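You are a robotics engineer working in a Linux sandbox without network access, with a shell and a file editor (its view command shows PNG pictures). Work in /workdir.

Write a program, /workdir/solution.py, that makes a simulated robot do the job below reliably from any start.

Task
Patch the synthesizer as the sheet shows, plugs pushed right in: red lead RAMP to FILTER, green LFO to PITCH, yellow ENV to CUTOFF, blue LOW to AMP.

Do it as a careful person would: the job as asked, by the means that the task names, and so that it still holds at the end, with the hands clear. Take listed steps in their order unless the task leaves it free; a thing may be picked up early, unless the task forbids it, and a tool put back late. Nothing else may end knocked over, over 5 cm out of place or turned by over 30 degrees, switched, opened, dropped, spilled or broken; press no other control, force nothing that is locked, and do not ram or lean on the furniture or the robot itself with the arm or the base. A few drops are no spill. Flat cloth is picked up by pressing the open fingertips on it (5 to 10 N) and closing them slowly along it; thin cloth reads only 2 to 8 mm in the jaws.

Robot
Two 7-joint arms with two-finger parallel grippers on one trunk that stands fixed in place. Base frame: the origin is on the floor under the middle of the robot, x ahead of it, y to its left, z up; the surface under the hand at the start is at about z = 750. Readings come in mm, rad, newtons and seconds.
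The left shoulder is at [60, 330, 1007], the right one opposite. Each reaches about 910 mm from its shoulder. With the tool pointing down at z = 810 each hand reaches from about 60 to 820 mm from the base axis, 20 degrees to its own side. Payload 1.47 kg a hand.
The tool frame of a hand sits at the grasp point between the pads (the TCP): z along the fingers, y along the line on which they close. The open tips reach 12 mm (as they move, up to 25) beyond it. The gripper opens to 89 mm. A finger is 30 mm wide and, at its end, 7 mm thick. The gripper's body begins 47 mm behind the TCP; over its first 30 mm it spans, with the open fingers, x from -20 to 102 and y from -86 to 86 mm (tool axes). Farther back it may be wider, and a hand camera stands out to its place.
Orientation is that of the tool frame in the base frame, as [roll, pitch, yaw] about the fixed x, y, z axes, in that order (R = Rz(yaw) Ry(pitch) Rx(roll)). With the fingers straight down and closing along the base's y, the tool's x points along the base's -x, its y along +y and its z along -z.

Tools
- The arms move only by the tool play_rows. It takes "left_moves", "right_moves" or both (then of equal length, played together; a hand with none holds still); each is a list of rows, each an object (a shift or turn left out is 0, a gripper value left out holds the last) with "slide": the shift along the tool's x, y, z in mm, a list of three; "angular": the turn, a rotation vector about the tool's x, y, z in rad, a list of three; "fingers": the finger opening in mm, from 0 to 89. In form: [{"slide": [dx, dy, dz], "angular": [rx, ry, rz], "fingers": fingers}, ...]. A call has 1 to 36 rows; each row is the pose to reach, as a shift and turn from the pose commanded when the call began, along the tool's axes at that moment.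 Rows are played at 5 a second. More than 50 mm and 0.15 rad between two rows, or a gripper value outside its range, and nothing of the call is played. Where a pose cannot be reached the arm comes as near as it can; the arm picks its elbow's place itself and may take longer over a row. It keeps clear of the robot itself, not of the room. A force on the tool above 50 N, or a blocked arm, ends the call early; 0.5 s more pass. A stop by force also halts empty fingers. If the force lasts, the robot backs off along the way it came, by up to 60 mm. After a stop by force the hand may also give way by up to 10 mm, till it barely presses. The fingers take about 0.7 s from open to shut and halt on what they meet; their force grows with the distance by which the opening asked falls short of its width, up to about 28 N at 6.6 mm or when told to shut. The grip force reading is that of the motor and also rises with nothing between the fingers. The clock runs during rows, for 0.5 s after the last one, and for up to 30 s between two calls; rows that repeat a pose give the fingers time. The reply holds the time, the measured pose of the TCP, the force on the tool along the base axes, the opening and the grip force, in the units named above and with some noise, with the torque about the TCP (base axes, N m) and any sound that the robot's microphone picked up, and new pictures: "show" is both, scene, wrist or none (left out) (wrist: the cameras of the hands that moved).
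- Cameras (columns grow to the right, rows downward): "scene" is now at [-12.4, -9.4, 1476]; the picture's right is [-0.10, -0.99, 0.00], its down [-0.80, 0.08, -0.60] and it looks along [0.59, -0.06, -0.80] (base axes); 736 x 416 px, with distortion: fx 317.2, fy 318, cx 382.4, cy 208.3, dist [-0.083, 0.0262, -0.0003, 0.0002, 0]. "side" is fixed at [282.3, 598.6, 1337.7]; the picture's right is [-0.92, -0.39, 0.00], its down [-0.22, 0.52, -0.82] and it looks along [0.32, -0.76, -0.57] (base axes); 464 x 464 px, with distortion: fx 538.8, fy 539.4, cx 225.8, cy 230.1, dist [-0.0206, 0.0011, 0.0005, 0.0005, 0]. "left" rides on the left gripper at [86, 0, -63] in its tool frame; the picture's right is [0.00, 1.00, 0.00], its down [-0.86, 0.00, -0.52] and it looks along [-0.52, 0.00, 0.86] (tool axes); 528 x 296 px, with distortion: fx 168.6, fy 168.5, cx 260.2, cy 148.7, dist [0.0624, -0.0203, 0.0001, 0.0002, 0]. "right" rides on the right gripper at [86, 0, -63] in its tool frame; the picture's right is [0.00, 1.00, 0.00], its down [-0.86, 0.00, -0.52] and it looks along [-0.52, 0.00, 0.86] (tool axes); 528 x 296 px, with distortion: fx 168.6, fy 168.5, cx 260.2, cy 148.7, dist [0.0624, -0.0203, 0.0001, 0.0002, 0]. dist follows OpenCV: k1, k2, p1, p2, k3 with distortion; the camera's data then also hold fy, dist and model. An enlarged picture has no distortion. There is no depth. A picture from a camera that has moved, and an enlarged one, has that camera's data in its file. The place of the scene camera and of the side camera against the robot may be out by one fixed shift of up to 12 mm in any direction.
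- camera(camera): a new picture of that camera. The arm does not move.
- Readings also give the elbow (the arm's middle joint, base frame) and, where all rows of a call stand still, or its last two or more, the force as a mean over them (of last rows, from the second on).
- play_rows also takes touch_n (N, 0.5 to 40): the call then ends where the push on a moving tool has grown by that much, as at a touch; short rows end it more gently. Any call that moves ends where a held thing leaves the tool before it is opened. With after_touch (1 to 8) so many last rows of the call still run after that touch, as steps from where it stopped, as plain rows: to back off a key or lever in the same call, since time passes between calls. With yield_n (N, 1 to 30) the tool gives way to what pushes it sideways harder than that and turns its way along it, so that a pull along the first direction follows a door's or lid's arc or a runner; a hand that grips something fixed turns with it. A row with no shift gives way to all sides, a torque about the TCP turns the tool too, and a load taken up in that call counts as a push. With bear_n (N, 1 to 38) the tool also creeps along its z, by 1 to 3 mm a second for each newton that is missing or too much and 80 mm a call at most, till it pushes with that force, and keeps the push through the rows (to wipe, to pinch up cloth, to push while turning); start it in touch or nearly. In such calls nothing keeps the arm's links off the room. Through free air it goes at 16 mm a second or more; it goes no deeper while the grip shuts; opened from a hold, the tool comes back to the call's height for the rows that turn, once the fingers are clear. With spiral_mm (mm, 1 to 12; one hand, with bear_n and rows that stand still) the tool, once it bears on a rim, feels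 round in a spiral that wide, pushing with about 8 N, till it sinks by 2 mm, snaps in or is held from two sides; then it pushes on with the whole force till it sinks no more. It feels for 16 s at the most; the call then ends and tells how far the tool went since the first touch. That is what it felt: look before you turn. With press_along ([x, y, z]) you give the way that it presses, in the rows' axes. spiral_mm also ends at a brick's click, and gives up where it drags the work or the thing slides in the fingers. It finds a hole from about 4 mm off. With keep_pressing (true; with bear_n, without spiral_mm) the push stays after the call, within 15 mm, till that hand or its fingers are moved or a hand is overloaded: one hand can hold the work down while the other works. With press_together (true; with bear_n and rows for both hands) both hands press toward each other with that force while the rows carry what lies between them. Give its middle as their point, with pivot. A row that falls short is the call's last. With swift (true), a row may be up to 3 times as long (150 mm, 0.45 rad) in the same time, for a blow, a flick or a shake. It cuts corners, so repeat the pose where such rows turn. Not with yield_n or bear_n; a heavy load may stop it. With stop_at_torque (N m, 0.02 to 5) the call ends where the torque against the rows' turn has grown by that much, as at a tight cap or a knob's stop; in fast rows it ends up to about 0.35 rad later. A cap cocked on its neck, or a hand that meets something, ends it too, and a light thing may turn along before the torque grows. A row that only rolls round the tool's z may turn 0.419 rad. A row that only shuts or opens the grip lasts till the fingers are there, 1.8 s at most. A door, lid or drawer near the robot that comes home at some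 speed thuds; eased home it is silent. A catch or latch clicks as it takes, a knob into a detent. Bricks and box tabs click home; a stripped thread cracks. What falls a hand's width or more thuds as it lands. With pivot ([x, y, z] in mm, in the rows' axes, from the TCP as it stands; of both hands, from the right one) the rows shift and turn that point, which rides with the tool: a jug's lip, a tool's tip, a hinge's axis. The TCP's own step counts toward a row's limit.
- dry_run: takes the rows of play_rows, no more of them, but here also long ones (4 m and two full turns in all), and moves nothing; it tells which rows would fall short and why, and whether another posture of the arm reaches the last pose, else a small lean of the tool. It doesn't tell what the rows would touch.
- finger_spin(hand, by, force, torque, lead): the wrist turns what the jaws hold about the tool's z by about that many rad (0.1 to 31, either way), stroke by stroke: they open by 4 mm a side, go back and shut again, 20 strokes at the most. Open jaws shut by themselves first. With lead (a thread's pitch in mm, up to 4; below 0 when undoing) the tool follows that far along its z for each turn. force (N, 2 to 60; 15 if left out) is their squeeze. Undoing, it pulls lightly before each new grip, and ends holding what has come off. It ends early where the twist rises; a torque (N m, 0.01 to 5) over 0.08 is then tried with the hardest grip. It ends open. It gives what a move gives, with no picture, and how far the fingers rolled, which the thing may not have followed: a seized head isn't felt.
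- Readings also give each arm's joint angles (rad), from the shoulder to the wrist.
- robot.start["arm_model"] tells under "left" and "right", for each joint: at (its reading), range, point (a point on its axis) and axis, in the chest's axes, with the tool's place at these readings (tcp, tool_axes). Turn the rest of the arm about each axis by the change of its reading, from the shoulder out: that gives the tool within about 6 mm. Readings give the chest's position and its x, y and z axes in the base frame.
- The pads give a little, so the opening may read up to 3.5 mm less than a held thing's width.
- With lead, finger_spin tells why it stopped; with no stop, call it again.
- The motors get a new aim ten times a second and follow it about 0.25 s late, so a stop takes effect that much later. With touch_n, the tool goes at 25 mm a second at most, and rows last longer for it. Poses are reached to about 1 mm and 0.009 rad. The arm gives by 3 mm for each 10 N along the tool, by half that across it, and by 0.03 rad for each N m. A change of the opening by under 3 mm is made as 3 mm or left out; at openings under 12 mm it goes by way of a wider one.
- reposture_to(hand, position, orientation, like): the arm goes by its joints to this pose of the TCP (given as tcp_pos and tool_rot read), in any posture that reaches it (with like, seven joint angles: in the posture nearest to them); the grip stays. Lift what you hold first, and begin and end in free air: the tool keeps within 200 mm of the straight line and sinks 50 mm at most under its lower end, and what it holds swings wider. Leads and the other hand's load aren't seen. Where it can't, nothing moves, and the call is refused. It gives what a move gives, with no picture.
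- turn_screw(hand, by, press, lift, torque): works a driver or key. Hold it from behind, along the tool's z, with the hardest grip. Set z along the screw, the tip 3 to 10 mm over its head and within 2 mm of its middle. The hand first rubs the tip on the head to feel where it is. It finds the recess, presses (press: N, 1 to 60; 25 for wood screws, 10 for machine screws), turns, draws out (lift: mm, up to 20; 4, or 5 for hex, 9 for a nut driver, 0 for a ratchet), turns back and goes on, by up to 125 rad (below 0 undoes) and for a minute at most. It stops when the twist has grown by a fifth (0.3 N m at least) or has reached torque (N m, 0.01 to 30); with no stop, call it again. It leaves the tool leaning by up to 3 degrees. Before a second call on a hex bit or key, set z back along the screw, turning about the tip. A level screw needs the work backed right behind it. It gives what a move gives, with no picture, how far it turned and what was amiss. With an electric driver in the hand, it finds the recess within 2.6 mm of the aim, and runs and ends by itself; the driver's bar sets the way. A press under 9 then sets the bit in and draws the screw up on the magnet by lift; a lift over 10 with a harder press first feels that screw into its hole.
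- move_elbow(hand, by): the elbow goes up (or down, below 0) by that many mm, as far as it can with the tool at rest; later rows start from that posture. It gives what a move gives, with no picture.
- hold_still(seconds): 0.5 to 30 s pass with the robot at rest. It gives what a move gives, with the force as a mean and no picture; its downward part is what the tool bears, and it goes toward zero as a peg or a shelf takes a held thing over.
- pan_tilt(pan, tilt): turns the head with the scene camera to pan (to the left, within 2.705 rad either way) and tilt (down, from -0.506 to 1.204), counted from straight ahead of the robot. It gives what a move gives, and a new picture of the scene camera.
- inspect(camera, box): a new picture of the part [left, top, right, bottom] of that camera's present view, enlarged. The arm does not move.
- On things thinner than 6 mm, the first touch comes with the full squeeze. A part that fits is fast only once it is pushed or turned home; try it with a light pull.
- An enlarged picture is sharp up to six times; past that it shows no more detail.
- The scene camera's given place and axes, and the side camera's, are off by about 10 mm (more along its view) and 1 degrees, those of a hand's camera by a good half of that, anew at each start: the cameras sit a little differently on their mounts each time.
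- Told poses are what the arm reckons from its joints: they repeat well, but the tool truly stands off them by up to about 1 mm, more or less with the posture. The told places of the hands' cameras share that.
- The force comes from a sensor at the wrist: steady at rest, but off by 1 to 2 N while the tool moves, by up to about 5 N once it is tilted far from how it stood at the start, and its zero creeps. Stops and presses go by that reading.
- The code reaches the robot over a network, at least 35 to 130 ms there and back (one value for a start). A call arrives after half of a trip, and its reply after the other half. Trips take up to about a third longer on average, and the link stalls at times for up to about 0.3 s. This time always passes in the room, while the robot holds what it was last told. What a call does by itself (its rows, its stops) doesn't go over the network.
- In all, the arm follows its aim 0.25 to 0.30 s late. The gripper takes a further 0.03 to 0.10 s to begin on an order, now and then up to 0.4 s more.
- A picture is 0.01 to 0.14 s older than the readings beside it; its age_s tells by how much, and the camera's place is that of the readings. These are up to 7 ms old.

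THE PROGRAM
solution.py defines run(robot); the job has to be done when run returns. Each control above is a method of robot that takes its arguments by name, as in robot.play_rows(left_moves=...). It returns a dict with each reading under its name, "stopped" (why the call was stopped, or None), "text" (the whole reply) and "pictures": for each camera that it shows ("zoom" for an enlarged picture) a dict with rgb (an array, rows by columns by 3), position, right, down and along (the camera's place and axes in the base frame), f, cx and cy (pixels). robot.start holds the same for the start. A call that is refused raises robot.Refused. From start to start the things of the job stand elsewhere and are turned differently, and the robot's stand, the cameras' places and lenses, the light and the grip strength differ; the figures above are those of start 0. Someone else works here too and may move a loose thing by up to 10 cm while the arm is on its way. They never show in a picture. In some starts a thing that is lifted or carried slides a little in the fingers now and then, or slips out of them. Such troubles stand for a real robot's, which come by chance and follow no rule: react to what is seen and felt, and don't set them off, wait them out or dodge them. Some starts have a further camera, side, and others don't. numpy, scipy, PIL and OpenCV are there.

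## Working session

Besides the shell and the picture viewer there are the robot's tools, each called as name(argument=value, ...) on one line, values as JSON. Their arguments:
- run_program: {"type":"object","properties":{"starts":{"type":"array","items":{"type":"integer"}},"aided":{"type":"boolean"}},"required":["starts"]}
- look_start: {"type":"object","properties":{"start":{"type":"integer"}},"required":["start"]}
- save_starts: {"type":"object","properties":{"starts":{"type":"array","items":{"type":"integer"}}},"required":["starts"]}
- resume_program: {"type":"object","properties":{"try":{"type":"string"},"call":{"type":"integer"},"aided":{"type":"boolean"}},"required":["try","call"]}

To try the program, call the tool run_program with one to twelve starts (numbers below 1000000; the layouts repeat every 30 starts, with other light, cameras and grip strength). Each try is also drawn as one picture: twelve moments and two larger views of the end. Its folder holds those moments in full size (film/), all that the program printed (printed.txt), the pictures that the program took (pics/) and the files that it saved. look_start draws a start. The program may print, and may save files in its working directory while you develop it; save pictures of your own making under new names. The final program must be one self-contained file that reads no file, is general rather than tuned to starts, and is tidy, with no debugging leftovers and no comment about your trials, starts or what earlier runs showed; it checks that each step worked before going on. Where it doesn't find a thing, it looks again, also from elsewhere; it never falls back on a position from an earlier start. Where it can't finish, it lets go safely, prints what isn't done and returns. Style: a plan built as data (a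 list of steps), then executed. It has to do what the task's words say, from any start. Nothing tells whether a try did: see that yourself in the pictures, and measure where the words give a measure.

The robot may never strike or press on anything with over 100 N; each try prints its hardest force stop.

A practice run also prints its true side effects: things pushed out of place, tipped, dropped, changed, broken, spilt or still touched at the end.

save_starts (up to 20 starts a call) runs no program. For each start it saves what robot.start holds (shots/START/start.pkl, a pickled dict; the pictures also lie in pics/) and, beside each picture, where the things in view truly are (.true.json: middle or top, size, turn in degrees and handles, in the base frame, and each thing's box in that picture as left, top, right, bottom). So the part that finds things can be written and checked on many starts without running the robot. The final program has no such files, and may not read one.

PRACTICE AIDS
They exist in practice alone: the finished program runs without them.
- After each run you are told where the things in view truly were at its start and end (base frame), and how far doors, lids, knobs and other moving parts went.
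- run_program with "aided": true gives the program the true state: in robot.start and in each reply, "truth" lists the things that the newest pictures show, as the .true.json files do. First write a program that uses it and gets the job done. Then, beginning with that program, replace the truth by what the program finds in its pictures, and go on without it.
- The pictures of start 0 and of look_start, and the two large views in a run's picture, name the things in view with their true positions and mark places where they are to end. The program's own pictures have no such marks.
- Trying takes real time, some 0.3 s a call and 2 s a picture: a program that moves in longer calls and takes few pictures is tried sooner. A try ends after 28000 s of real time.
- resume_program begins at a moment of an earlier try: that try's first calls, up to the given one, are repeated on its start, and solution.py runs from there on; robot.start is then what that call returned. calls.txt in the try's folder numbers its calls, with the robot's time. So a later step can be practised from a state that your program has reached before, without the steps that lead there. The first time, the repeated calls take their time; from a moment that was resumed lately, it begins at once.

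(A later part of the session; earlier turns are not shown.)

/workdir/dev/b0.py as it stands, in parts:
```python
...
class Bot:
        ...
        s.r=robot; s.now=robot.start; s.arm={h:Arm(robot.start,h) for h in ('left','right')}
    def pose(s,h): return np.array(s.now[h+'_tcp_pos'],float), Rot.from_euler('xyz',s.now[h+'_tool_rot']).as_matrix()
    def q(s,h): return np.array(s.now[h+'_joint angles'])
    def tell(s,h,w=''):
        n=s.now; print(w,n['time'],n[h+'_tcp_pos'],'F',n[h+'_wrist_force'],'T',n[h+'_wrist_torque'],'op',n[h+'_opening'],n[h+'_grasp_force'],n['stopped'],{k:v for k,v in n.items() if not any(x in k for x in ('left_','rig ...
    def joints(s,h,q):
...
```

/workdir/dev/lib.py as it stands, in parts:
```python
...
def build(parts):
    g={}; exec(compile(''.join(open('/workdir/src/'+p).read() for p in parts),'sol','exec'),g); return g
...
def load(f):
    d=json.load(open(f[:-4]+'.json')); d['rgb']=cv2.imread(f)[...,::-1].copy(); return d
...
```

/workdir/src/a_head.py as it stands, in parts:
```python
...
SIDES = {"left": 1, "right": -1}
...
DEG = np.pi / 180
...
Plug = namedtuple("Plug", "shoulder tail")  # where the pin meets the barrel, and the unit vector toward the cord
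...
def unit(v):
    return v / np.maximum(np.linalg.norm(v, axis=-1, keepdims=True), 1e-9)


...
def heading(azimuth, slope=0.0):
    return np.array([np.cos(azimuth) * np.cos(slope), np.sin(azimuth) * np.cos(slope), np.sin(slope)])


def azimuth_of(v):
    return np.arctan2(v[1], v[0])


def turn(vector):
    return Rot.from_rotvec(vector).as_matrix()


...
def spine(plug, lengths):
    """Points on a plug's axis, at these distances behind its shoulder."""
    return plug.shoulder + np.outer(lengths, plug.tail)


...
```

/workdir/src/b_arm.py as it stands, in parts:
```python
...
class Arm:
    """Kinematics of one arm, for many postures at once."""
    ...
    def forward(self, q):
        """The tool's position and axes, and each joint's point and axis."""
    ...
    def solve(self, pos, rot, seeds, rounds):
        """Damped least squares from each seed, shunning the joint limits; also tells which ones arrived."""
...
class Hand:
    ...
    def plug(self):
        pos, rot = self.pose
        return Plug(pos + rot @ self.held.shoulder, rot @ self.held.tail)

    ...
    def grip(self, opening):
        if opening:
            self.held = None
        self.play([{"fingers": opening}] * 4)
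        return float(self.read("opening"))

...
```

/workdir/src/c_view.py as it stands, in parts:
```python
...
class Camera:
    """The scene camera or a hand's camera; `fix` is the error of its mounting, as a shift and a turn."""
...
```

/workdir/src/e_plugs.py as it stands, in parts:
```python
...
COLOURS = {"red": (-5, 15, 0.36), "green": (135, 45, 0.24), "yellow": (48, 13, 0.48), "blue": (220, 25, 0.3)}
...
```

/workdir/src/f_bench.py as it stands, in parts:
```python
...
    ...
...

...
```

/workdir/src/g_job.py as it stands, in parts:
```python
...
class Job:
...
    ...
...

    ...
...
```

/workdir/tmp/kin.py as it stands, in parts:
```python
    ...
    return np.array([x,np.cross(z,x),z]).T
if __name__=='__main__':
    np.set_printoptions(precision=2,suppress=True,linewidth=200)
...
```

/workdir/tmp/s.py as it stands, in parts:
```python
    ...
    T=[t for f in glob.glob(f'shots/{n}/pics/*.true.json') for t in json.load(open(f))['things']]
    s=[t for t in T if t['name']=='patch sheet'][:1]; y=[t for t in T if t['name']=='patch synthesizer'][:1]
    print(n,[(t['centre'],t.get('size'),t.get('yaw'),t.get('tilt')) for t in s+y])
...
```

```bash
    """The middle of the sheet's foot and its axes (into it, left, up its face); None if its legend is not seen."""
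    view, squares = silhouettes["red"].view, {colour: np.array([0.0, *at]) for colour, at in LEGEND.items()}
    height = table + squares["red"][2] * np.cos(SHEET_LEAN)
    reds, greens = (view.on_level(silhouettes[colour].cores()[0][:25], height) for colour in ("red", "green"))
    best, sheet = 8.0, None
    for red, green in product(reds, greens):
        yaw = azimuth_of(red - green) - np.pi / 2
        if abs(dist(red, green) - dist(squares["red"], squares["green"])) < 18 and abs(yaw) < 45 * DEG:
            axes = turn(UP * yaw) @ turn([0.0, SHEET_LEAN, 0.0])
            foot = (red + green - axes @ (squares["red"] + squares["green"])) / 2
            score = sum(min(-silhouettes[c].depth((foot + axes @ at)[None])[0], 8.0) for c, at in squares.items())
            if score > best:
                best, sheet = score, (foot, axes)
    return sheet


def covers(view, corners):
    """A test of whether a pixel shows the solid with these corners."""
    outline = cv2.convexHull(view.project(corners).astype(np.float32))
    return lambda pixel: cv2.pointPolygonTest(outline, (float(pixel[0]), float(pixel[1])), False) >= 0


class Bench:
    """What stands and lies on the table: seated maps jacks to colours, loose and cords are kept by colour."""

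    def __init__(self):
        self.panel, self.sheet, self.corner = Panel(), None, None
        self.seated, self.loose, self.cords = {}, {}, {}

    def socket(self, jack):
        """A plug as it stands when it is right in."""
        return Plug(self.panel.to_base(JACKS[jack]), UP)

    def furniture(self):
        """The table and the robot's mast."""
        return [box_between((-400, -2000, 0), (2000, 2000, self.panel.table)),
                box_between((-150, -70, 0), (40, 70, 1600))]

    def case(self):
        cheeks = [self.panel.box((CASE_FRONT, y - 5, -CASE_HEIGHT), (CASE_BACK, y + 5, 2)) for y in (-CHEEK_Y, CHEEK_Y)]
        return cheeks + [self.panel.box((CASE_FRONT, -CASE_SIDE, -CASE_HEIGHT), (CASE_BACK, CASE_SIDE, 0))]

    def things(self, without=None):
        """The knobs, the wall, the sheet and the plugs, but for one."""
        boxes = [self.panel.box((45, -96, 0), (69, 96, 19)),
                 box_between((-2000, -2000, 0), (2000, self.corner[1], 2500))]
        if self.sheet is not None:
            boxes.append(box_between((0, -SHEET_HALF, 0), (200, SHEET_HALF, SHEET_LENGTH), *self.sheet))
        for plug in [self.socket(jack) for jack in self.seated] + sum(self.loose.values(), []):
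            if without is None or dist(middle(plug), middle(without)) > 13:
                boxes += [rod(*spine(plug, (0, BARREL)), RADIUS), rod(*spine(plug, (-PIN, BARREL + BOOT)), 4.0)]
        return boxes

    def crowding(self, points, colour, room):
        """From 0 to 1: how near the other leads come to these points, seen from above."""
        others = [cord for other, cord in self.cords.items() if other != colour and len(cord)]
        nearest = min((dist(cord[:, None, :2], points[:, :2]).min() for cord in others), default=room)
        return max(1 - nearest / room, 0.0)

    def levels(self, view):
        """For a pixel the height on which a loose plug would lie there; None on the sheet and on seated plugs."""
        panel = self.panel
        taken = [covers(view, around(middle(self.socket(jack)) + 6 * UP, 9, 9, 22)) for jack in self.seated]
        if self.sheet is not None:
            face = np.array([(0, y, z) for y in (-SHEET_HALF, SHEET_HALF) for z in (12, SHEET_LENGTH)])
            taken.append(covers(view, placed(face, *self.sheet)))
        on_panel = covers(view, panel.to_base(around(UP * RADIUS, CASE_BACK, CASE_SIDE)))
        return lambda pixel: None if any(test(pixel) for test in taken) else panel.z if on_panel(pixel) else panel.table

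    def find_leads(self, view):
        """Note the sheet, the loose plugs and the cords that a view of the whole table shows."""
        table = self.panel.table
        silhouettes = {colour: Silhouette(view, colour, self.panel.to_base(np.zeros(3))) for colour in COLOURS}
        self.sheet = find_sheet(silhouettes, table) or self.sheet
        level = self.levels(view)
        for colour, silhouette in silhouettes.items():
            ends = 2 - list(self.seated.values()).count(colour)
            plugs = [plug for _, plug in spot_plugs(silhouette, level)] if ends else []
            self.loose[colour] = [plug for plug in plugs if abs(plug.shoulder[1]) < 720][:ends]
            self.cords[colour] = view.on_level(np.argwhere(silhouette.edge < 0.3)[::3, ::-1], table + 3)

    def standing(self, view, colour, jack):
        """From 0 to 1: how much of the barrel of a plug in this jack the view shows in its colour."""
        plug = self.socket(jack)
        silhouette = Silhouette(view, colour, plug.shoulder)
        side, _ = silhouette.bearings(plug)
        points = spine(plug, np.linspace(2, BARREL - 2, 6))[:, None] + np.outer((-4, 0, 4), side)
        return float((silhouette.depth(points) < 0).mean())
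E
cat > src/g_job.py <<'E'


# ---------------------------------------------------------------- ways to hold a plug

Grip = namedtuple("Grip", "lean roll opening depth")
Grasp = namedtuple("Grasp", "cost hand plug grip direct")  # direct: the plug can be pushed in from this grip

LEANS = {9: 0.0, 15: 0.2, 3: 0.3, 21: 0.8, -12: 1.0, -25: 2.0, 180: 1.0, 195: 1.5}  # in degrees, with their costs
PAD_START = 5.0  # from the plug's shoulder to the pads
RELEASE = 24.0   # the opening that lets go of a seated plug
HANG = 1210.0    # the height of the hand at which a lead hangs free
TETHER = 320.0   # how far a held plug's boot may go from that of the seated one


def held_with(grip):
    return plug_in_hand(grip.lean, grip.depth, PAD_START)


def grip_pose(grip, plug):
    level = np.cross(plug.tail, UP) * np.sign(np.cos(grip.lean))
    return pose_for(held_with(grip), plug, turn(plug.tail * grip.roll) @ level)


def grip_chain(grip, plug):
    """Two poses from which the hand's camera sees a plug from either side, and the pose that grips it."""
    pos, rot = grip_pose(grip, plug)
    return [(pos + 120 * UP + aside * rot[:, 1], rot) for aside in (35, -35)] + [(pos, rot)]


def grips_for(plug, boxes, floor):
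    """For each lean the grip that stands clearest of the things around a plug, with its cost."""
    for lean, lean_cost in LEANS.items():
        ways = []
        for roll, opening, depth in product((0, 10, -10), (28, 20), (6.0, 3.5)):
            grip = Grip(lean * DEG, roll * DEG, opening, depth)
            pos, rot = grip_pose(grip, plug)
            points = placed(hull(opening), pos + np.outer((0, 20, 50), UP), rot)
            gap = gaps(points, boxes).min()
            if gap > 0.5 and points[..., 2].min() > floor:
                ways.append((abs(roll) / 10 + (28 - opening) / 10 + (6 - depth) / 2 + max(7 - gap, 0) / 2, grip))
        if ways:
            yield min(ways)[0] + lean_cost, min(ways)[1]


def way_out(rot):
    """The shift that takes the open fingers off a seated plug."""
    return 12 * UP - 32 * unit(rot[:, 2] * [1, 1, 0])


def measure_plug(silhouettes, guess, bench):
    """The plug that several views show near the guess."""
    plug, _ = fit_plug(silhouettes, guess, lying_on(underside(guess), 10.0, 0.4))
    for level in (bench.panel.table, bench.panel.z):
        if underside(plug) < level + 4 and underside(plug) > level - 8:
            plug, _ = fit_plug(silhouettes, plug, lying_on(level, 0.2, 0.2))
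    if min(silhouette.likeness(plug) for silhouette in silhouettes) < 0.55:
        raise Trouble("the hand's camera does not show the plug where it was seen")
    return plug


# ---------------------------------------------------------------- the job

class Job:
    """The robot at its bench, and the things it can do there."""

    WHOLE_TABLE = around(np.array([560.0, 0.0, 780.0]), 300, 520)
    # Looks at the panel for a hand's camera: azimuths (as for the left hand), tilts, and the distance.
    STATIONS = [((-75, -60, -45), (70, 60), 250), ((-90, -60, -30), (5, 15, 25), 210), ((45, 30, 15), (60, 50), 230)]

    def __init__(self, robot):
        self.link, self.bench, self.scene = Link(robot), Bench(), None
        self.hands = [Hand(self.link, side) for side in SIDES]
        self.misses = []

    def other(self, hand):
        return self.hands[hand is self.hands[0]]

    def boxes(self, hand, without=None):
        """All that this hand has to keep clear of."""
        bench = self.bench
        if bench.panel.pose is None:
            standing = [box_between((300, -2000, 0), (2000, 2000, TABLE_Z + 120))]
        else:
            standing = bench.case() + bench.things(without)
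        return bench.furniture() + standing + self.other(hand).boxes()

    def park(self, hand):
        """Take an empty hand up and aside, out of the scene camera's view of the table."""
        place = np.array([340.0, hand.sign * 345.0, 1130.0])
        if dist(hand.pose[0], place) > 20:
            if hand.pose[0][2] < TABLE_Z + 190:
                hand.slide(hand.pose[0] * [1, 1, 0] + UP * (TABLE_Z + 200), touch=2 * GENTLE)
            hand.travel([[(place, tool_axes(0, 0))]], [0], self.boxes(hand), tries=30)

    # ---- looking

    def locate(self, camera, reach):
        """Find the panel afresh with one camera, within reach of where it was; give the view and the sighting."""
        panel = self.bench.panel
        view = camera.look(panel.outline(30))
        sighting = panel.sight(view, panel.pose, reach, 25 * DEG)
        if sighting is None:
            raise Trouble(f"the {camera.name} camera does not show the panel")
        panel.pose = sighting[0]
        return view

    def find_panel(self):
        """Search the whole table for the panel; give a view of the table and one of the panel."""
        for hand in self.hands:
            self.park(hand)
        panel, wide = self.bench.panel, self.scene.look(self.WHOLE_TABLE)
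        _, pose = panel.search(wide, np.array([580.0, 0.0, 0.0]), 330, 40 * DEG)
        if pose is None:
            raise Trouble("the synthesizer is not in view")
        panel.pose = pose[:3]
        if self.bench.corner is None:
            self.bench.corner = pose[:2] - (EDGE_AWAY, WALL_AWAY)
        return wide, self.locate(self.scene, 40)

    def calibrate(self):
        """Look at the panel from all sides, and fit the cameras' mountings to its known pattern."""
        bench, panel = self.bench, self.bench.panel
        self.scene = Camera(self.link, "scene", self.link.call("pan_tilt", pan=0.0, tilt=0.9)["pictures"]["scene"])
        for hand in self.hands:
            hand.grip(30)
        wide, close = self.find_panel()
        bench.find_leads(wide)
        views = [close]
        for hand in self.hands:
            for azimuths, tilts, distance in self.STATIONS:
                ways = list(product(enumerate(azimuths), enumerate(tilts)))
                target = panel.to_base([-20, 0, 0])
                poses = [hand.camera.aim(target, distance, tool_axes(panel.yaw + hand.sign * azimuth * DEG, tilt * DEG))
                         for (_, azimuth), (_, tilt) in ways]
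                hand.travel([[pose] for pose in poses], [(i + j) / 2 for (i, _), (j, _) in ways], self.boxes(hand))
                views.append(hand.camera.look(panel.outline(25)))
            self.park(hand)
        for stage in range(3):
            seen = [(view, panel.sight(view, panel.pose, 90, 10 * DEG)) for view in views]
            sightings = [(view, *sighting[1:]) for view, sighting in seen if sighting]
            counts = Counter(view.camera for view, _, _ in sightings)
            if not counts[self.scene] or min(counts[hand.camera] for hand in self.hands) < 2:
                raise Trouble("the panel was seen too seldom to calibrate the cameras")
            if panel.calibrate(sightings) > panel.TOLERANCE:
                raise Trouble("the views of the panel do not agree")
            if stage == 1:
                panel.learn(sightings)
        bench.corner = panel.pose[:2] - (EDGE_AWAY, WALL_AWAY)
        self.ready = True

    def survey(self):
        """With the hands parked, see where the synthesizer and the leads are and which plugs are in."""
        if not self.link.moved:
            return
        bench = self.bench
        wide, close = self.find_panel()
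        for jack, colour in list(bench.seated.items()):
            if bench.standing(close, colour, jack) < 0.25:
                del bench.seated[jack]
        bench.find_leads(wide)
        self.link.moved = False

    # ---- planning

    def seats(self, held, jack):
        """Poses that seat a held plug and leave the fingers a way out: their costs, and chains that lead to them."""
        bench, costs, chains = self.bench, [], []
        case, things = bench.case() + bench.furniture(), bench.things()
        for azimuth in bench.panel.yaw + np.arange(-105, 106, 7.5) * DEG:
            pos, rot = pose_for(held, bench.socket(jack), heading(azimuth - np.pi / 2))
            points = placed(hull(RELEASE), pos + np.outer((0, 0.5, 1), way_out(rot)), rot)
            gap = min(gaps(points, things).min(), 3 * gaps(points, case).min())
            if gap > 2:
                costs.append(max(12 - gap, 0) / 4)
                chains.append([(pos + 110 * UP, rot), (pos, rot)])
        return np.array(costs), chains

    def seat_cost(self, hand, held, jack):
        costs, chains = self.seats(held, jack)
        return min(costs[::2] + hand.efforts(chains[::2], self.boxes(hand)), default=np.inf)

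    def best_grasp(self, hands, plugs, colour, jack):
        """The best way for one of the hands to take one of the plugs, straight to the jack if it can."""
        bench, ways = self.bench, []
        for plug in plugs:
            pads = spine(plug, (5, 20, 35))[:, None] + np.outer((-12, 0, 12), unit(np.cross(plug.tail, UP)))
            cost = 6 * bench.crowding(pads.reshape(-1, 3), colour, 14)
            cost += 2 * sum(dist(middle(plug), place) < 12 for place in self.misses)
            floor = min(bench.panel.table, underside(plug)) + 0.3
            ways += [(cost + more, plug, grip) for more, grip in grips_for(plug, bench.case() + bench.things(plug), floor)]
        grasps = []
        for hand in hands:
            efforts = hand.efforts([grip_chain(grip, plug) for _, plug, grip in ways], self.boxes(hand))
            seat_cost = lru_cache(None)(lambda lean: self.seat_cost(hand, plug_in_hand(lean, 6.0, PAD_START), jack))
            for (cost, plug, grip), effort in zip(ways, efforts):
                if effort < np.inf:
                    onward = seat_cost(grip.lean)
                    grasps.append(Grasp(cost + effort + min(onward, 9.0), hand, plug, grip, onward < 9.0))
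        if not grasps:
            raise Trouble(f"no {colour} plug is in view and in reach")
        return min(grasps, key=lambda grasp: grasp.cost)

    def lying_costs(self, plugs, colour):
        """How poor each of these places on the table is for a plug that is to be taken up again."""
        bench, grip = self.bench, Grip(15 * DEG, 0.0, 28, 6.0)
        chains = [grip_chain(grip, plug) for plug in plugs]
        costs = np.min([hand.efforts(chains, bench.furniture() + bench.things()) for hand in self.hands], 0)
        for i, plug in enumerate(plugs):
            line = spine(plug, np.linspace(-PIN, 90, 7))
            edge = min((line[:, :2] - bench.corner).min(0) - (0, 120))
            gap = gaps(line, bench.case()).min()
            costs[i] += 5 * bench.crowding(line, colour, 60) + max(40 - edge, 0) / 20 + max(70 - gap, 0) / 20
            costs[i] += np.inf if edge < 0 or gap < 10 else 0
        return costs

    # ---- taking a plug

    def pick_up(self, colour, jack):
        """Take a loose plug across its barrel; give the grasp."""
        bench = self.bench
        grasp = self.best_grasp(self.hands, bench.loose[colour], colour, jack)
        hand, seen = grasp.hand, grasp.plug
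        self.misses.append(middle(seen))
        chain = grip_chain(grasp.grip, seen)
        hand.travel([chain], [0], self.boxes(hand))
        hand.grip(grasp.grip.opening)

        def look(plug, size):
            return Silhouette(hand.camera.look(around(middle(plug), size)), colour, plug.shoulder)

        silhouettes = [look(seen, 60)]
        hand.slide(*chain[1])
        silhouettes.append(look(seen, 60))
        spotted = [plug for _, plug in spot_plugs(silhouettes[1], lambda _: underside(seen))]
        guess = min(spotted, key=lambda plug: dist(middle(plug), middle(seen)), default=seen)
        plug = measure_plug(silhouettes, guess, bench)
        bench.loose[colour] = [plug] + [p for p in bench.loose[colour] if p is not seen]

        grasp = self.best_grasp([hand], [plug], colour, jack)
        pos, rot = grip_pose(grasp.grip, plug)
        if np.linalg.norm(turn_between(hand.pose[1], rot)) > 0.5:
            hand.travel([[(pos + 120 * UP, rot), (pos, rot)]], [0], self.boxes(hand))
        hand.slide(pos + 100 * UP, rot)
        hand.feel_to(pos + 35 * UP, rot)
        if abs(hand.read("opening") - grasp.grip.opening) > 3:
            hand.grip(grasp.grip.opening)
        plug = measure_plug(silhouettes + [look(plug, 45)], plug, bench)
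        self.close_on(hand, plug, grasp.grip)
        self.check_hold(hand, colour)
        bench.loose[colour] = bench.loose[colour][1:]
        self.misses.pop()
        return grasp

    def close_on(self, hand, plug, grip):
        """Lower the open fingers round a plug, feeling for what it lies on, and shut them."""
        pos, rot = grip_pose(grip, plug)
        hand.feel_to(pos + 12 * UP, rot)
        clearance = placed(hull(grip.opening), pos, rot)[:, 2].min() - underside(plug)
        if hand.slide(pos - UP * (clearance + 2.5) * (clearance < 2.5), rot, step=1.5, touch=GENTLE):
            early = hand.pose[0][2] - (pos[2] - clearance)
            if early > 3.5:
                raise Trouble("a finger came down on something beside the plug")
            plug = Plug(plug.shoulder + UP * early, plug.tail)
            hand.shift(UP * 1.0)
        opening = hand.grip(0)
        if abs(opening - 2 * RADIUS) > 2.5:
            raise Trouble(f"the fingers shut to {opening:.1f} mm, which is not a plug's barrel")
        hand.take(plug)

    def check_hold(self, hand, colour):
        """See with the hand's camera how the plug sits between the pads."""
        plug = hand.plug
        silhouette = Silhouette(hand.camera.look(around(middle(plug), 25, 25, 25)), colour, plug.shoulder)
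        if (silhouette.depth(spine(plug, np.linspace(5, BARREL, 6))) < 0).mean() < 0.5:
            raise Trouble(f"the hand does not hold the {colour} plug by its barrel")

    # ---- freeing a lead

    def raise_lead(self, hand, force):
        """Lift the held plug till its lead hangs, turning about the shoulder; tell whether the cord caught."""
        while hand.pose[0][2] < HANG - 10:
            pos, rot = hand.pose
            if pos[2] < TABLE_Z + 140:
                goal = pos * [1, 1, 0] + UP * (TABLE_Z + 150), rot
            else:
                arm = pos - hand.arm.point[1]
                angle = min(HANG - pos[2], 110) / np.hypot(*arm[:2])
                swing = turn(unit(np.cross(arm, UP)) * angle)
                goal = pos - arm + swing @ arm, swing @ rot
            if hand.slide(*goal, step=12.0, touch=force):
                hand.shift(-15 * UP)
                return True
            if hand.pose[0][2] < pos[2] + 5:
                break
        return False

    def lift_case(self, hand):
        """Take the front end of the cheek on this hand's side, and raise the synthesizer off its front feet."""
        panel = self.bench.panel
        pos, rot = panel.to_base([CASE_FRONT - 25, hand.sign * CHEEK_Y, -14]), tool_axes(panel.yaw + np.pi, 0)
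        hand.travel([[(pos + 110 * UP, rot), (pos, rot)]], [0], self.boxes(hand))
        hand.grip(30)
        hand.feel_to(pos, rot)
        if not hand.slide(pos - 18 * rot[:, 0], rot, step=1.5, touch=2.0) or not 7 < hand.grip(0) < 14:
            raise Trouble("the hand found no hold on the synthesizer's cheek")
        hand.shift(12 * UP, step=2.0)

    def lower_case(self, hand):
        hand.shift(-12 * UP, step=2.0)
        hand.grip(30)
        hand.shift(15 * hand.pose[1][:, 0])
        self.park(hand)

    def free_lead(self, hand):
        """Lift a lead clear of the table. If it runs under the synthesizer, the other hand tips that up."""
        if not self.raise_lead(hand, GENTLE):
            return
        helper = self.other(hand)
        self.lift_case(helper)
        try:
            caught = self.raise_lead(hand, GENTLE)
        finally:
            self.lower_case(helper)
        if caught and self.raise_lead(hand, 14.0):
            raise Trouble("the cord is caught")

    # ---- carrying

    def tied_to(self, hand, point, length):
        """A cost for poses that take the held plug's boot farther than length from a point."""
        def cost(pos, rot):
            boot = placed(spine(hand.held, [BARREL + BOOT]), pos, rot)[:, 0]
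            return np.maximum(dist(boot, point) - length, 0) / 8 + 3 * np.maximum(-(rot @ hand.held.tail)[:, 2] - 0.2, 0)
        return cost

    def hanging_from(self, hand):
        """A cost for poses from which the hanging lead would drag on the table or sweep over the synthesizer."""
        top = 200 if self.bench.seated else 25
        zones = self.bench.things() + [self.bench.panel.box((-110, -150, -60), (110, 150, top))]

        def cost(pos, rot):
            cord = placed(spine(hand.held, [90]), pos, rot) - np.outer((150, 280, 400), UP)
            return np.maximum(30 - gaps(cord, zones).min(1), 0) / 30 + np.maximum(HANG - 50 - pos[:, 2], 0) / 20
        return cost

    def lay_out(self, hand, colour, jack):
        """Lay the lead's far end on the free table, tail toward the jack; give the place of its tip."""
        bench, place = self.bench, self.bench.socket(jack).shoulder
        floor = place * [1, 1, 0] + UP * (bench.panel.table + RADIUS)
        ends = [Plug(floor + length * heading(bearing), -heading(bearing))
                for bearing in bench.panel.yaw + np.arange(105, 256, 15) * DEG for length in (320, 270)]
        costs = self.lying_costs(ends, colour) + [(320 - dist(end.shoulder, floor)) / 60 for end in ends]
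        seat_costs, seats = self.seats(hand.held, jack)
        seat_costs += hand.efforts(seats, self.boxes(hand))
        costs += [min(seat_costs + self.across_cord(seats, end.shoulder), default=np.inf) for end in ends]
        chains, chosen = [], [i for i in np.argsort(costs)[:6] if costs[i] < np.inf for _ in range(3)]
        for i, azimuth in zip(chosen, np.tile((-40 * DEG, 0, 40 * DEG), 6)):
            rot = tool_axes(azimuth, 25 * DEG)
            tip = (ends[i].shoulder - PIN * ends[i].tail - 70 * heading(azimuth)) * [1, 1, 0]
            chains.append([(tip + along * ends[i].tail + z * UP, rot) for along, z in ((-30, HANG - 20), (70, 1070), (190, 980))])
        best = hand.travel(chains, costs[chosen], self.boxes(hand), self.hanging_from(hand))
        hand.play([{}] * 8)
        for pose in chains[best][1:]:
            hand.slide(*pose, step=15.0)
        return spine(ends[chosen[best]], [-PIN])[0]

    def across_cord(self, seats, end):
        """A cost for each seating pose in which the hand would stand over the cord that trails to this end."""
        angles = np.array([abs(wrap(azimuth_of(end - pos) - azimuth_of(-rot[:, 2]))) for _, (pos, rot) in seats])
        return np.maximum(85 * DEG - angles, 0) * 5

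    def carry(self, hand, colour, jack, anchor):
        """Bring the held plug upright over its jack."""
        if anchor:
            hand.feel_to(hand.pose[0] + 100 * UP - 30 * unit((hand.pose[0] - self.bench.socket(anchor).shoulder) * [1, 1, 0]))
            costs, chains = self.seats(hand.held, jack)
            tie = self.tied_to(hand, spine(self.bench.socket(anchor), [BARREL + BOOT])[0], TETHER)
        else:
            self.free_lead(hand)
            end = self.lay_out(hand, colour, jack)
            costs, chains = self.seats(hand.held, jack)
            costs = costs + self.across_cord(chains, end)
            tie = self.tied_to(hand, end, CORD + 50)
        hand.travel(chains, costs, self.boxes(hand), tie)

    def put_down(self, hand, colour, anchor):
        """Lay the held plug on the free table, where it is easy to take again, and let go."""
        bench, now = self.bench, hand.plug
        plugs = [Plug(np.array([x, y, bench.panel.table + RADIUS]), heading(azimuth))
                 for x in range(300, 561, 50) for y in range(-400, 401, 50) for azimuth in (-35 * DEG, 0, 35 * DEG)]
        tie = spine(bench.socket(anchor), [BARREL + BOOT])[0] if anchor else None
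        plugs = [plug for plug in plugs if gaps(spine(plug, (0, 45, 90)), bench.case()).min() > 30
                 and (not anchor or dist(spine(plug, [BARREL + BOOT])[0], tie) < TETHER - 30)]
        away = np.array([dist(plug.shoulder, now.shoulder) / 100 + dist(plug.tail, now.tail) for plug in plugs])
        near = np.argsort(away)[:60]
        plugs, costs = [plugs[i] for i in near], away[near] + self.lying_costs([plugs[i] for i in near], colour)
        poses = [pose_for(hand.held, plug, np.cross(plug.tail, UP) * np.sign(hand.held.tail[0])) for plug in plugs]
        if now.shoulder[2] < TABLE_Z + 100:
            hand.slide(hand.pose[0] + 100 * UP, touch=GENTLE)
        best = hand.travel([[(pos + 100 * UP, rot), (pos, rot)] for pos, rot in poses], np.minimum(costs, 50),
                           self.boxes(hand), self.tied_to(hand, tie, TETHER) if anchor else None)
        pos, rot = poses[best]
        hand.slide(pos - 5 * UP, rot, step=6.0, touch=GENTLE)
        hand.shift(UP * 1.5)
        hand.grip(28)

    # ---- pushing in

    def insert(self, hand, colour, jack):
        """Look at the jack from near, feel the pin into it, push the plug home and let go."""
        bench = self.bench
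        for _ in range(3):
            self.locate(hand.camera, 120)
            self.check_hold(hand, colour)
            pos, rot = pose_for(hand.held, bench.socket(jack), hand.pose[1][:, 1])
            hand.slide(pos + UP * (hand.pose[0][2] - pos[2]), rot)
            hand.feel_to(pos + (PIN + 12) * UP, rot)
            self.locate(hand.camera, 20)
            pos, rot = pose_for(hand.held, bench.socket(jack), rot[:, 1])
            hand.slide(pos + (PIN + 8) * UP, rot)
            hand.slide(pos, rot, step=2.0, touch=GENTLE)
            hand.play([{}] * 5, bear_n=25, spiral_mm=5, press_along=(-UP @ hand.pose[1]).tolist())
            if "snap" in str(self.link.last.get("heard")):
                bench.seated[jack] = colour
                hand.grip(RELEASE)
                hand.slide(hand.pose[0] + way_out(rot), step=8.0)
                hand.slide(hand.pose[0] + 3 * way_out(rot) + 60 * UP, touch=GENTLE)
                return
            hand.slide(pos + 110 * UP, rot, step=10.0)
        raise Trouble(f"the {colour} plug did not snap into {jack}")

    def plug_in(self, colour, jack, partner):
        """Put a loose plug of a lead into a jack; the lead's other plug belongs into partner."""
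        anchor = partner if partner in self.bench.seated else None
        grasp = self.pick_up(colour, jack)
        try:
            if grasp.direct:
                self.carry(grasp.hand, colour, jack, anchor)
                self.insert(grasp.hand, colour, jack)
        finally:
            if grasp.hand.held is not None:
                self.put_down(grasp.hand, colour, anchor)

    def is_in(self, colour, jack, partner):
        self.survey()
        return self.bench.seated.get(jack) == colour

    def is_calibrated(self):
        return self.ready

    def let_go(self):
        """Open the hands and take them clear."""
        for hand in self.hands:
            if hand.read("opening") < 18:
                hand.grip(28)
            self.park(hand)


# ---------------------------------------------------------------- the plan

Step = namedtuple("Step", "text act is_done arguments")
ATTEMPTS = 7


def make_plan():
    plan = [Step("calibrate the cameras on the synthesizer's panel", Job.calibrate, Job.is_calibrated, ())]
    for colour, source, target in PATCH:
        plan += [Step(f"push a {colour} plug into {jack}", Job.plug_in, Job.is_in, (colour, jack, partner))
                 for jack, partner in ((source, target), (target, source))]
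    return plan


def run(robot):
    """Carry out the first step that is not done, till all are; a step that fails is tried again."""
    job, plan, attempts = Job(robot), make_plan(), Counter()
    step, todo = plan[0], plan
    while todo and attempts[step] < ATTEMPTS:
        try:
            attempts[step] += 1
            job.let_go()
            todo = plan if not job.ready else [s for s in plan if not s.is_done(job, *s.arguments)]
            if todo:
                step = todo[0]
                step.act(job, *step.arguments)
        except Trouble as trouble:
            print(f"{step.text}: {trouble}")
    print("Not done: " + "; ".join(step.text for step in todo) if todo else "The synthesizer is patched.")
E
python3 - <<'E'
p='/workdir/src/g_job.py'; s=open(p).read()
s=s.replace("        self.misses = []\n","        self.ready, self.misses = False, []\n")
open(p,'w').write(s)
p='/workdir/src/b_arm.py'; s=open(p).read()
s=s.replace("self.robot, self.now, self.moved = robot, dict(robot.start), True","self.robot, self.now, self.last, self.moved = robot, dict(robot.start), {}, True")
s=s.replace("        self.now.update(reply)\n","        self.last = reply\n        self.now.update(reply)\n")
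open(p,'w').write(s)
p='/workdir/src/d_panel.py'; s=open(p).read()
s=s.replace("STEP, FACE = 0.5, (-80.0, 26.0, -118.0, 118.0)","STEP, FACE, TOLERANCE = 0.5, (-80.0, 26.0, -118.0, 118.0), 2.5").replace("if error < 2.5:","if error <= self.TOLERANCE:")
open(p,'w').write(s)
E
cat > tmp/b.py <<'E'
import sys; sys.path.insert(0,'/workdir/dev')
from lib import *
G=build(['a_head.py','b_arm.py','c_view.py','d_panel.py','e_plugs.py','f_bench.py','g_job.py']); globals().update(G)
ims=[]
for f in sorted(glob.glob('runs/009_start*/pics/008_zoom.png')):
    v=View(Cam('scene'),load(f)); B=Bench(); t=time.time(); _,p=B.panel.search(v,np.array([580,0,0.]),330,40*DEG); B.panel.pose=p[:3]; t1=time.time(); B.find_leads(v)
    print(f[5:16],p,B.sheet and (B.sheet[0],azimuth_of(B.sheet[1][:,1])/DEG),[len(x) for x in B.loose.values()],round(t1-t,1),round(time.time()-t1,1))
    im=v.rgb[...,::-1].copy()
    for ps in B.loose.values():
        for q in ps: a,b=v.project(spine(q,(-30,43))).astype(int); cv2.line(im,tuple(a.tolist()),tuple(b.tolist()),(255,255,255),1); cv2.circle(im,tuple(a.tolist()),2,(0,0,0),-1)
    if B.sheet: cv2.polylines(im,[v.project(placed(np.array([(0,-212,0),(0,212,0),(0,212,300),(0,-212,300)]),*B.sheet)).astype(np.int32)],1,(255,0,255))
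    ims.append(im[:300,150:650])
tile(ims,3)
E
python3 tmp/b.py
```

```text
009_start11 [654.9  -27.82  -0.04   1.  ] (array([ 819.24, -169.88,  750.  ]), np.float64(89.01877068259549)) [2, 2, 2, 2] 2.7 0.5
009_start14 [622.51  25.69   0.04   1.  ] (array([ 822.66, -177.36,  750.  ]), np.float64(91.0175686233344)) [2, 2, 2, 2] 2.4 0.4
009_start16 [643.85 -20.55   0.17   1.  ] (array([ 886.78, -219.96,  750.  ]), np.float64(90.08282626620613)) [2, 2, 2, 2] 2.5 0.4
009_start17 [691.47 -89.78   0.     1.  ] (array([ 862.46, -265.21,  750.  ]), np.float64(87.04346514339068)) [2, 2, 2, 2] 2.5 0.3
009_start18 [654.25  26.7   -0.04   1.07] (array([864.45, -12.93, 750.  ]), np.float64(89.08913392930447)) [2, 2, 2, 2] 2.4 0.4
009_start20 [526.48 -37.41   0.     1.  ] (array([ 734.86, -134.54,  750.  ]), np.float64(84.4323248344068)) [2, 2, 2, 2] 2.5 0.3
009_start21 [658.85  20.22   0.     1.  ] (array([ 850.36, -168.98,  750.  ]), np.float64(91.02799693668018)) [2, 2, 2, 2] 2.3 0.4
009_start27 [561.14 -67.52   0.13   1.  ] (array([ 745.58, -237.27,  750.  ]), np.float64(93.52541118792152)) [2, 2, 2, 2] 2.4 0.4
009_start3/ [606.07 -26.27  -0.09   1.07] (array([ 795.15, -201.06,  750.  ]), np.float64(90.92375045276219)) [2, 2, 2, 2] 2.4 0.4
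009_start6/ [635.35   9.     0.     1.  ] (array([ 837.15, -173.2 ,  750.  ]), np.float64(93.75087227479307)) [2, 2, 2, 2] 2.4 0.4
```

View /workdir/tmp/m.png

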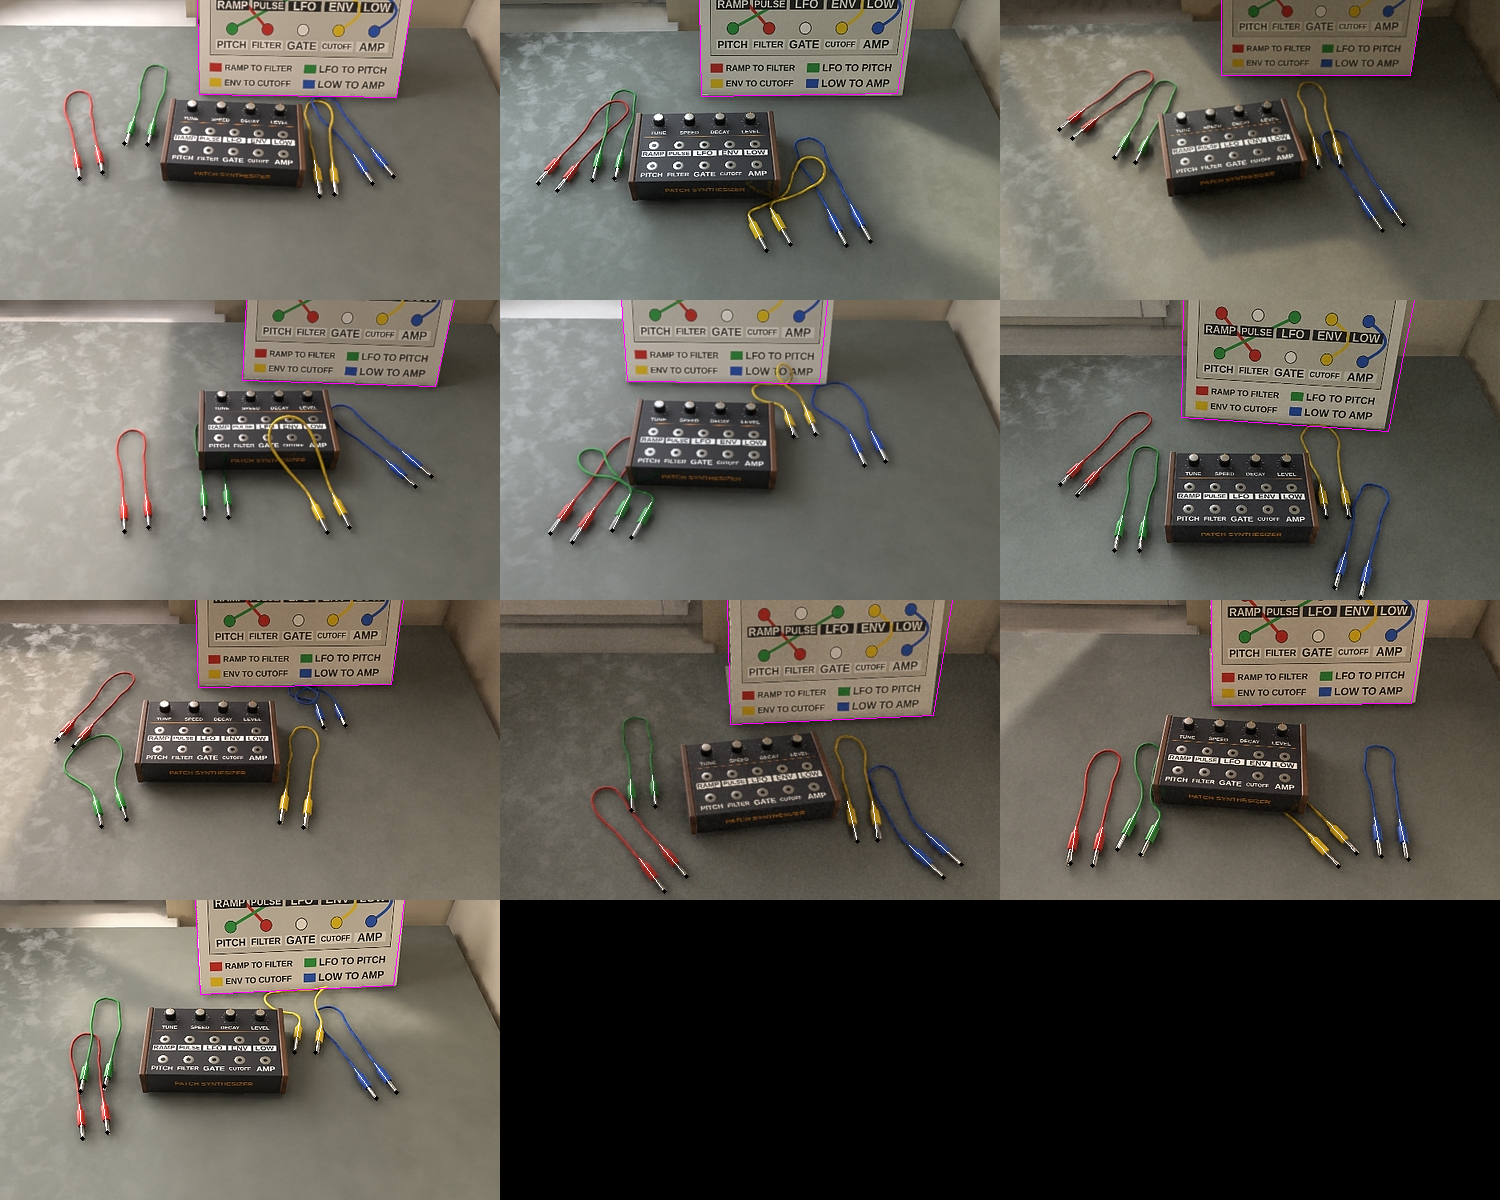

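```bash
cd /workdir; cat > dev/mock.py <<'E'
import os; os.environ['OMP_NUM_THREADS']='1'; os.environ['OPENBLAS_NUM_THREADS']='1'
import sys; sys.path.insert(0,'/workdir/dev')
from lib import *
PARTS=['a_head.py','b_arm.py','c_view.py','d_panel.py','e_plugs.py','f_bench.py','g_job.py']
def trial(n):
    G=build(PARTS); globals().update({k:v for k,v in G.items() if k!='run'})
    S=pickle.load(open(f'/workdir/shots/{n}/start.pkl','rb'))
    T=[t for f in glob.glob(f'/workdir/shots/{n}/pics/*.true.json') for t in json.load(open(f))['things']]
    sy=[t for t in T if t['name']=='patch synthesizer']
    if not sy: return f'{n} no synth'
    pose=np.array([*sy[0]['centre'][:2],(sy[0]['yaw']+90)*DEG]); loose={}
    for c in COLOURS:
        ts={tuple(t['centre']):t for t in T if t['name']==c+' plug'}.values()
        loose[c]=[Plug(np.array([*t['centre'][:2],757.])-6.5*heading((t['yaw']-90)*DEG),heading((t['yaw']-90)*DEG)) for t in ts]
        if not loose[c]: loose[c]=[Plug(np.array([pose[0]-60,pose[1]+(230 if c in('red','green') else -230)+k,757.]),heading(0)) for k in (0,42)]
    out=[f'== {n} {pose*[1,1,57]}']
    class Robot:
        class Refused(Exception): pass
        def __init__(s):
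            s.start=S; s.arm={h:Arm(S,h) for h in SIDES}; s.q={h:np.array(S[h+'_joint angles']) for h in SIDES}; s.op={h:89 for h in SIDES}
        def reply(s,**k):
            r=dict(stopped=None,**k)
            for h in SIDES:
                p,R,_,_=s.arm[h].forward(s.q[h]); r.update({h+'_tcp_pos':p[0],h+'_tool_rot':Rot.from_matrix(R[0]).as_euler('xyz'),h+'_joint angles':s.q[h],h+'_opening':s.op[h]})
            return r
        def reposture_to(s,hand,position,orientation,like):
            d=np.abs(np.array(like)-s.q[hand]).max()
            s.q[hand]=np.array(like); out[-1]+=f' ~{d:.1f}'; return s.reply()
        def play_rows(s,left_moves=None,right_moves=None,**k):
            h='left' if left_moves else 'right'; p,R,_,_=s.arm[h].forward(s.q[h]); rows=left_moves or right_moves; assert len(rows)<=36
            for r in rows:
                if 'fingers' in r: s.op[h]=r['fingers'] or 14
            for r in rows[::-4][::-1]:
                if 'slide' in r:
                    q,ok=s.arm[h].solve(p+R[0]@r['slide'],R@turn(r['angular']),s.q[h][None],8)
                    if ok[0]: s.q[h]=q[0]
                    else: out[-1]+=' SHORT'; break
            return s.reply(**({'heard':'snap'} if 'bear_n' in k else {}))
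    def calibrate(j):
        j.bench.panel.pose=pose; j.bench.corner=pose[:2]-(335,540); j.ready=True; j.bench.sheet=(np.array([max(pose[0]+185,max(p.shoulder[0] for ps in loose.values() for p in ps)+60),pose[1]-150,750]),turn([0,27*DEG,0])); j.bench.loose=loose
    def survey(j):
        for h in j.hands: j.park(h)
        j.bench.cords={c:np.vstack([spine(p,np.arange(-30,200,8)) for p in ps]) for c,ps in loose.items() if ps}
    Job.calibrate,Job.survey=calibrate,survey; Job.locate=Job.check_hold=lambda *a:None; Camera.look=lambda *a:None
    G['Silhouette']=lambda *a:None; G['spot_plugs']=lambda *a:[]; G['measure_plug']=lambda s,g,b:g
    def hook(name,after):
        f=getattr(Job,name)
        def g(j,*a): r=f(j,*a); after(j,r,*a); return r
        setattr(Job,name,g)
    def picked(j,g,c,jack): out.append(f'  {jack:6} {g.hand.side[0]} {g.plug.shoulder[:2].round()} {azimuth_of(g.plug.tail)/DEG:.0f} lean {g.grip.lean/DEG:.0f} {g.grip[2:] if g.grip[2:]!=(28,6) else ""} c{g.cost:.1f}{"" if g.direct else " RELOC"}')
    def laid(j,tip,h,c,jack):
        d=j.bench.socket(jack).shoulder-tip; u=unit(d*[1,1,0]); loose[c]=[Plug(tip+30*u,u)]; out[-1]+=f' lay {azimuth_of(-d)/DEG%360:.0f}/{np.hypot(*d[:2]):.0f}'
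    def carried(j,r,h,*a): out[-1]+=f' az {azimuth_of(h.pose[1][:,2])/DEG:.0f}'
    pd=Job.put_down
    def put(j,h,c,a):
        held=h.held; pd(j,h,c,a); h.held=held; p=h.plug; h.held=None; loose[c]=[Plug(np.array([*p.shoulder[:2],757]),p.tail)]+loose[c]
    Job.put_down=put
    hook('pick_up',picked); hook('lay_out',laid); hook('carry',carried)
    G['print']=lambda s:out.append('  !! '+s)
    t=time.time(); G['run'](Robot()); out[-1]+=f' {time.time()-t:.0f}s'
    return '\n'.join(out)
if __name__=='__main__':
    from multiprocessing import Pool
    with Pool(2) as p:
        for r in p.imap(trial,[int(a) for a in sys.argv[1:]]): print(r,flush=True)
E
python3 dev/mock.py 0 29
```

```text
== 0 [525. -92.   0.] ~2.4 ~2.8 ~0.9
  RAMP   l [496. 170.] 4 lean 9  c2.0 ~0.7 lay 105/350 ~1.4 az 15 ~2.4 ~1.0
  FILTER l [442. 307.] -75 lean 15  c2.2 ~3.2 az 15 ~1.9 ~1.0
  LFO    l [373.  50.] -1 lean 9  c2.3 ~0.6 lay 105/350 ~1.1 az 22 ~2.0 ~2.1
  PITCH  r [442. 217.] -75 lean 9  c2.0 ~0.9 ~0.6 az -45 ~2.7 ~1.1
  ENV    r [ 524. -291.] 0 lean 15  c2.8 ~0.9 ~0.6 lay 105/350 ~2.4 az 75 ~2.3 ~1.0
  CUTOFF l [442. 172.] -75 lean 9  c2.0 ~1.7 ~1.2 az 23 ~2.7 ~1.0
  LOW    r [ 556. -395.] -11 lean 9  c2.0 ~1.0 lay 195/300 ~3.7 az 97 ~2.5 ~1.7 ~0.8
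  AMP    l [ 264. -252.] 15 lean -25  c13.3 RELOC ~0.3 ~0.4 ~2.0 ~1.3
  AMP    l [ 300. -150.] 35 lean 15  c2.3 ~1.4 ~0.5 az 8 ~2.8
  !! The synthesizer is patched. 12s
== 29 [687.   -37.    -3.98] ~2.4 ~2.5 ~1.1
  RAMP   l [555. 220.] 24 lean 9  c2.0 ~0.4 lay 101/350 ~1.5 az 11 ~2.3 ~1.5
  FILTER l [632. 367.] -79 lean 9  c2.0 ~3.5 az 26 ~2.1 ~1.1
  LFO    l [484.  84.] -5 lean 9  c2.3 ~0.3 lay 116/350 ~1.6 az 19 ~2.1 ~1.0
  PITCH  l [547. 251.] -64 lean 9  c2.0 ~1.7 az -87 ~2.1 ~1.1
  ENV    r [ 544. -229.] 16 lean 9  c2.2 ~0.5 ~0.5 lay 131/350 ~2.2 az 71 ~2.1 ~1.8
  CUTOFF r [474. 160.] -49 lean 9  c2.0 ~0.9 ~0.8 az -34 ~2.0 ~1.3
  LOW    r [ 617. -312.] 1 lean 9  c2.0 ~0.6 ~0.5 lay 131/350 ~2.1 az 71 ~2.2 ~0.9
  AMP    l [471. 115.] -49 lean 9  c2.0 ~1.9 ~0.5 az 18 ~1.9
  !! The synthesizer is patched. 10s
```

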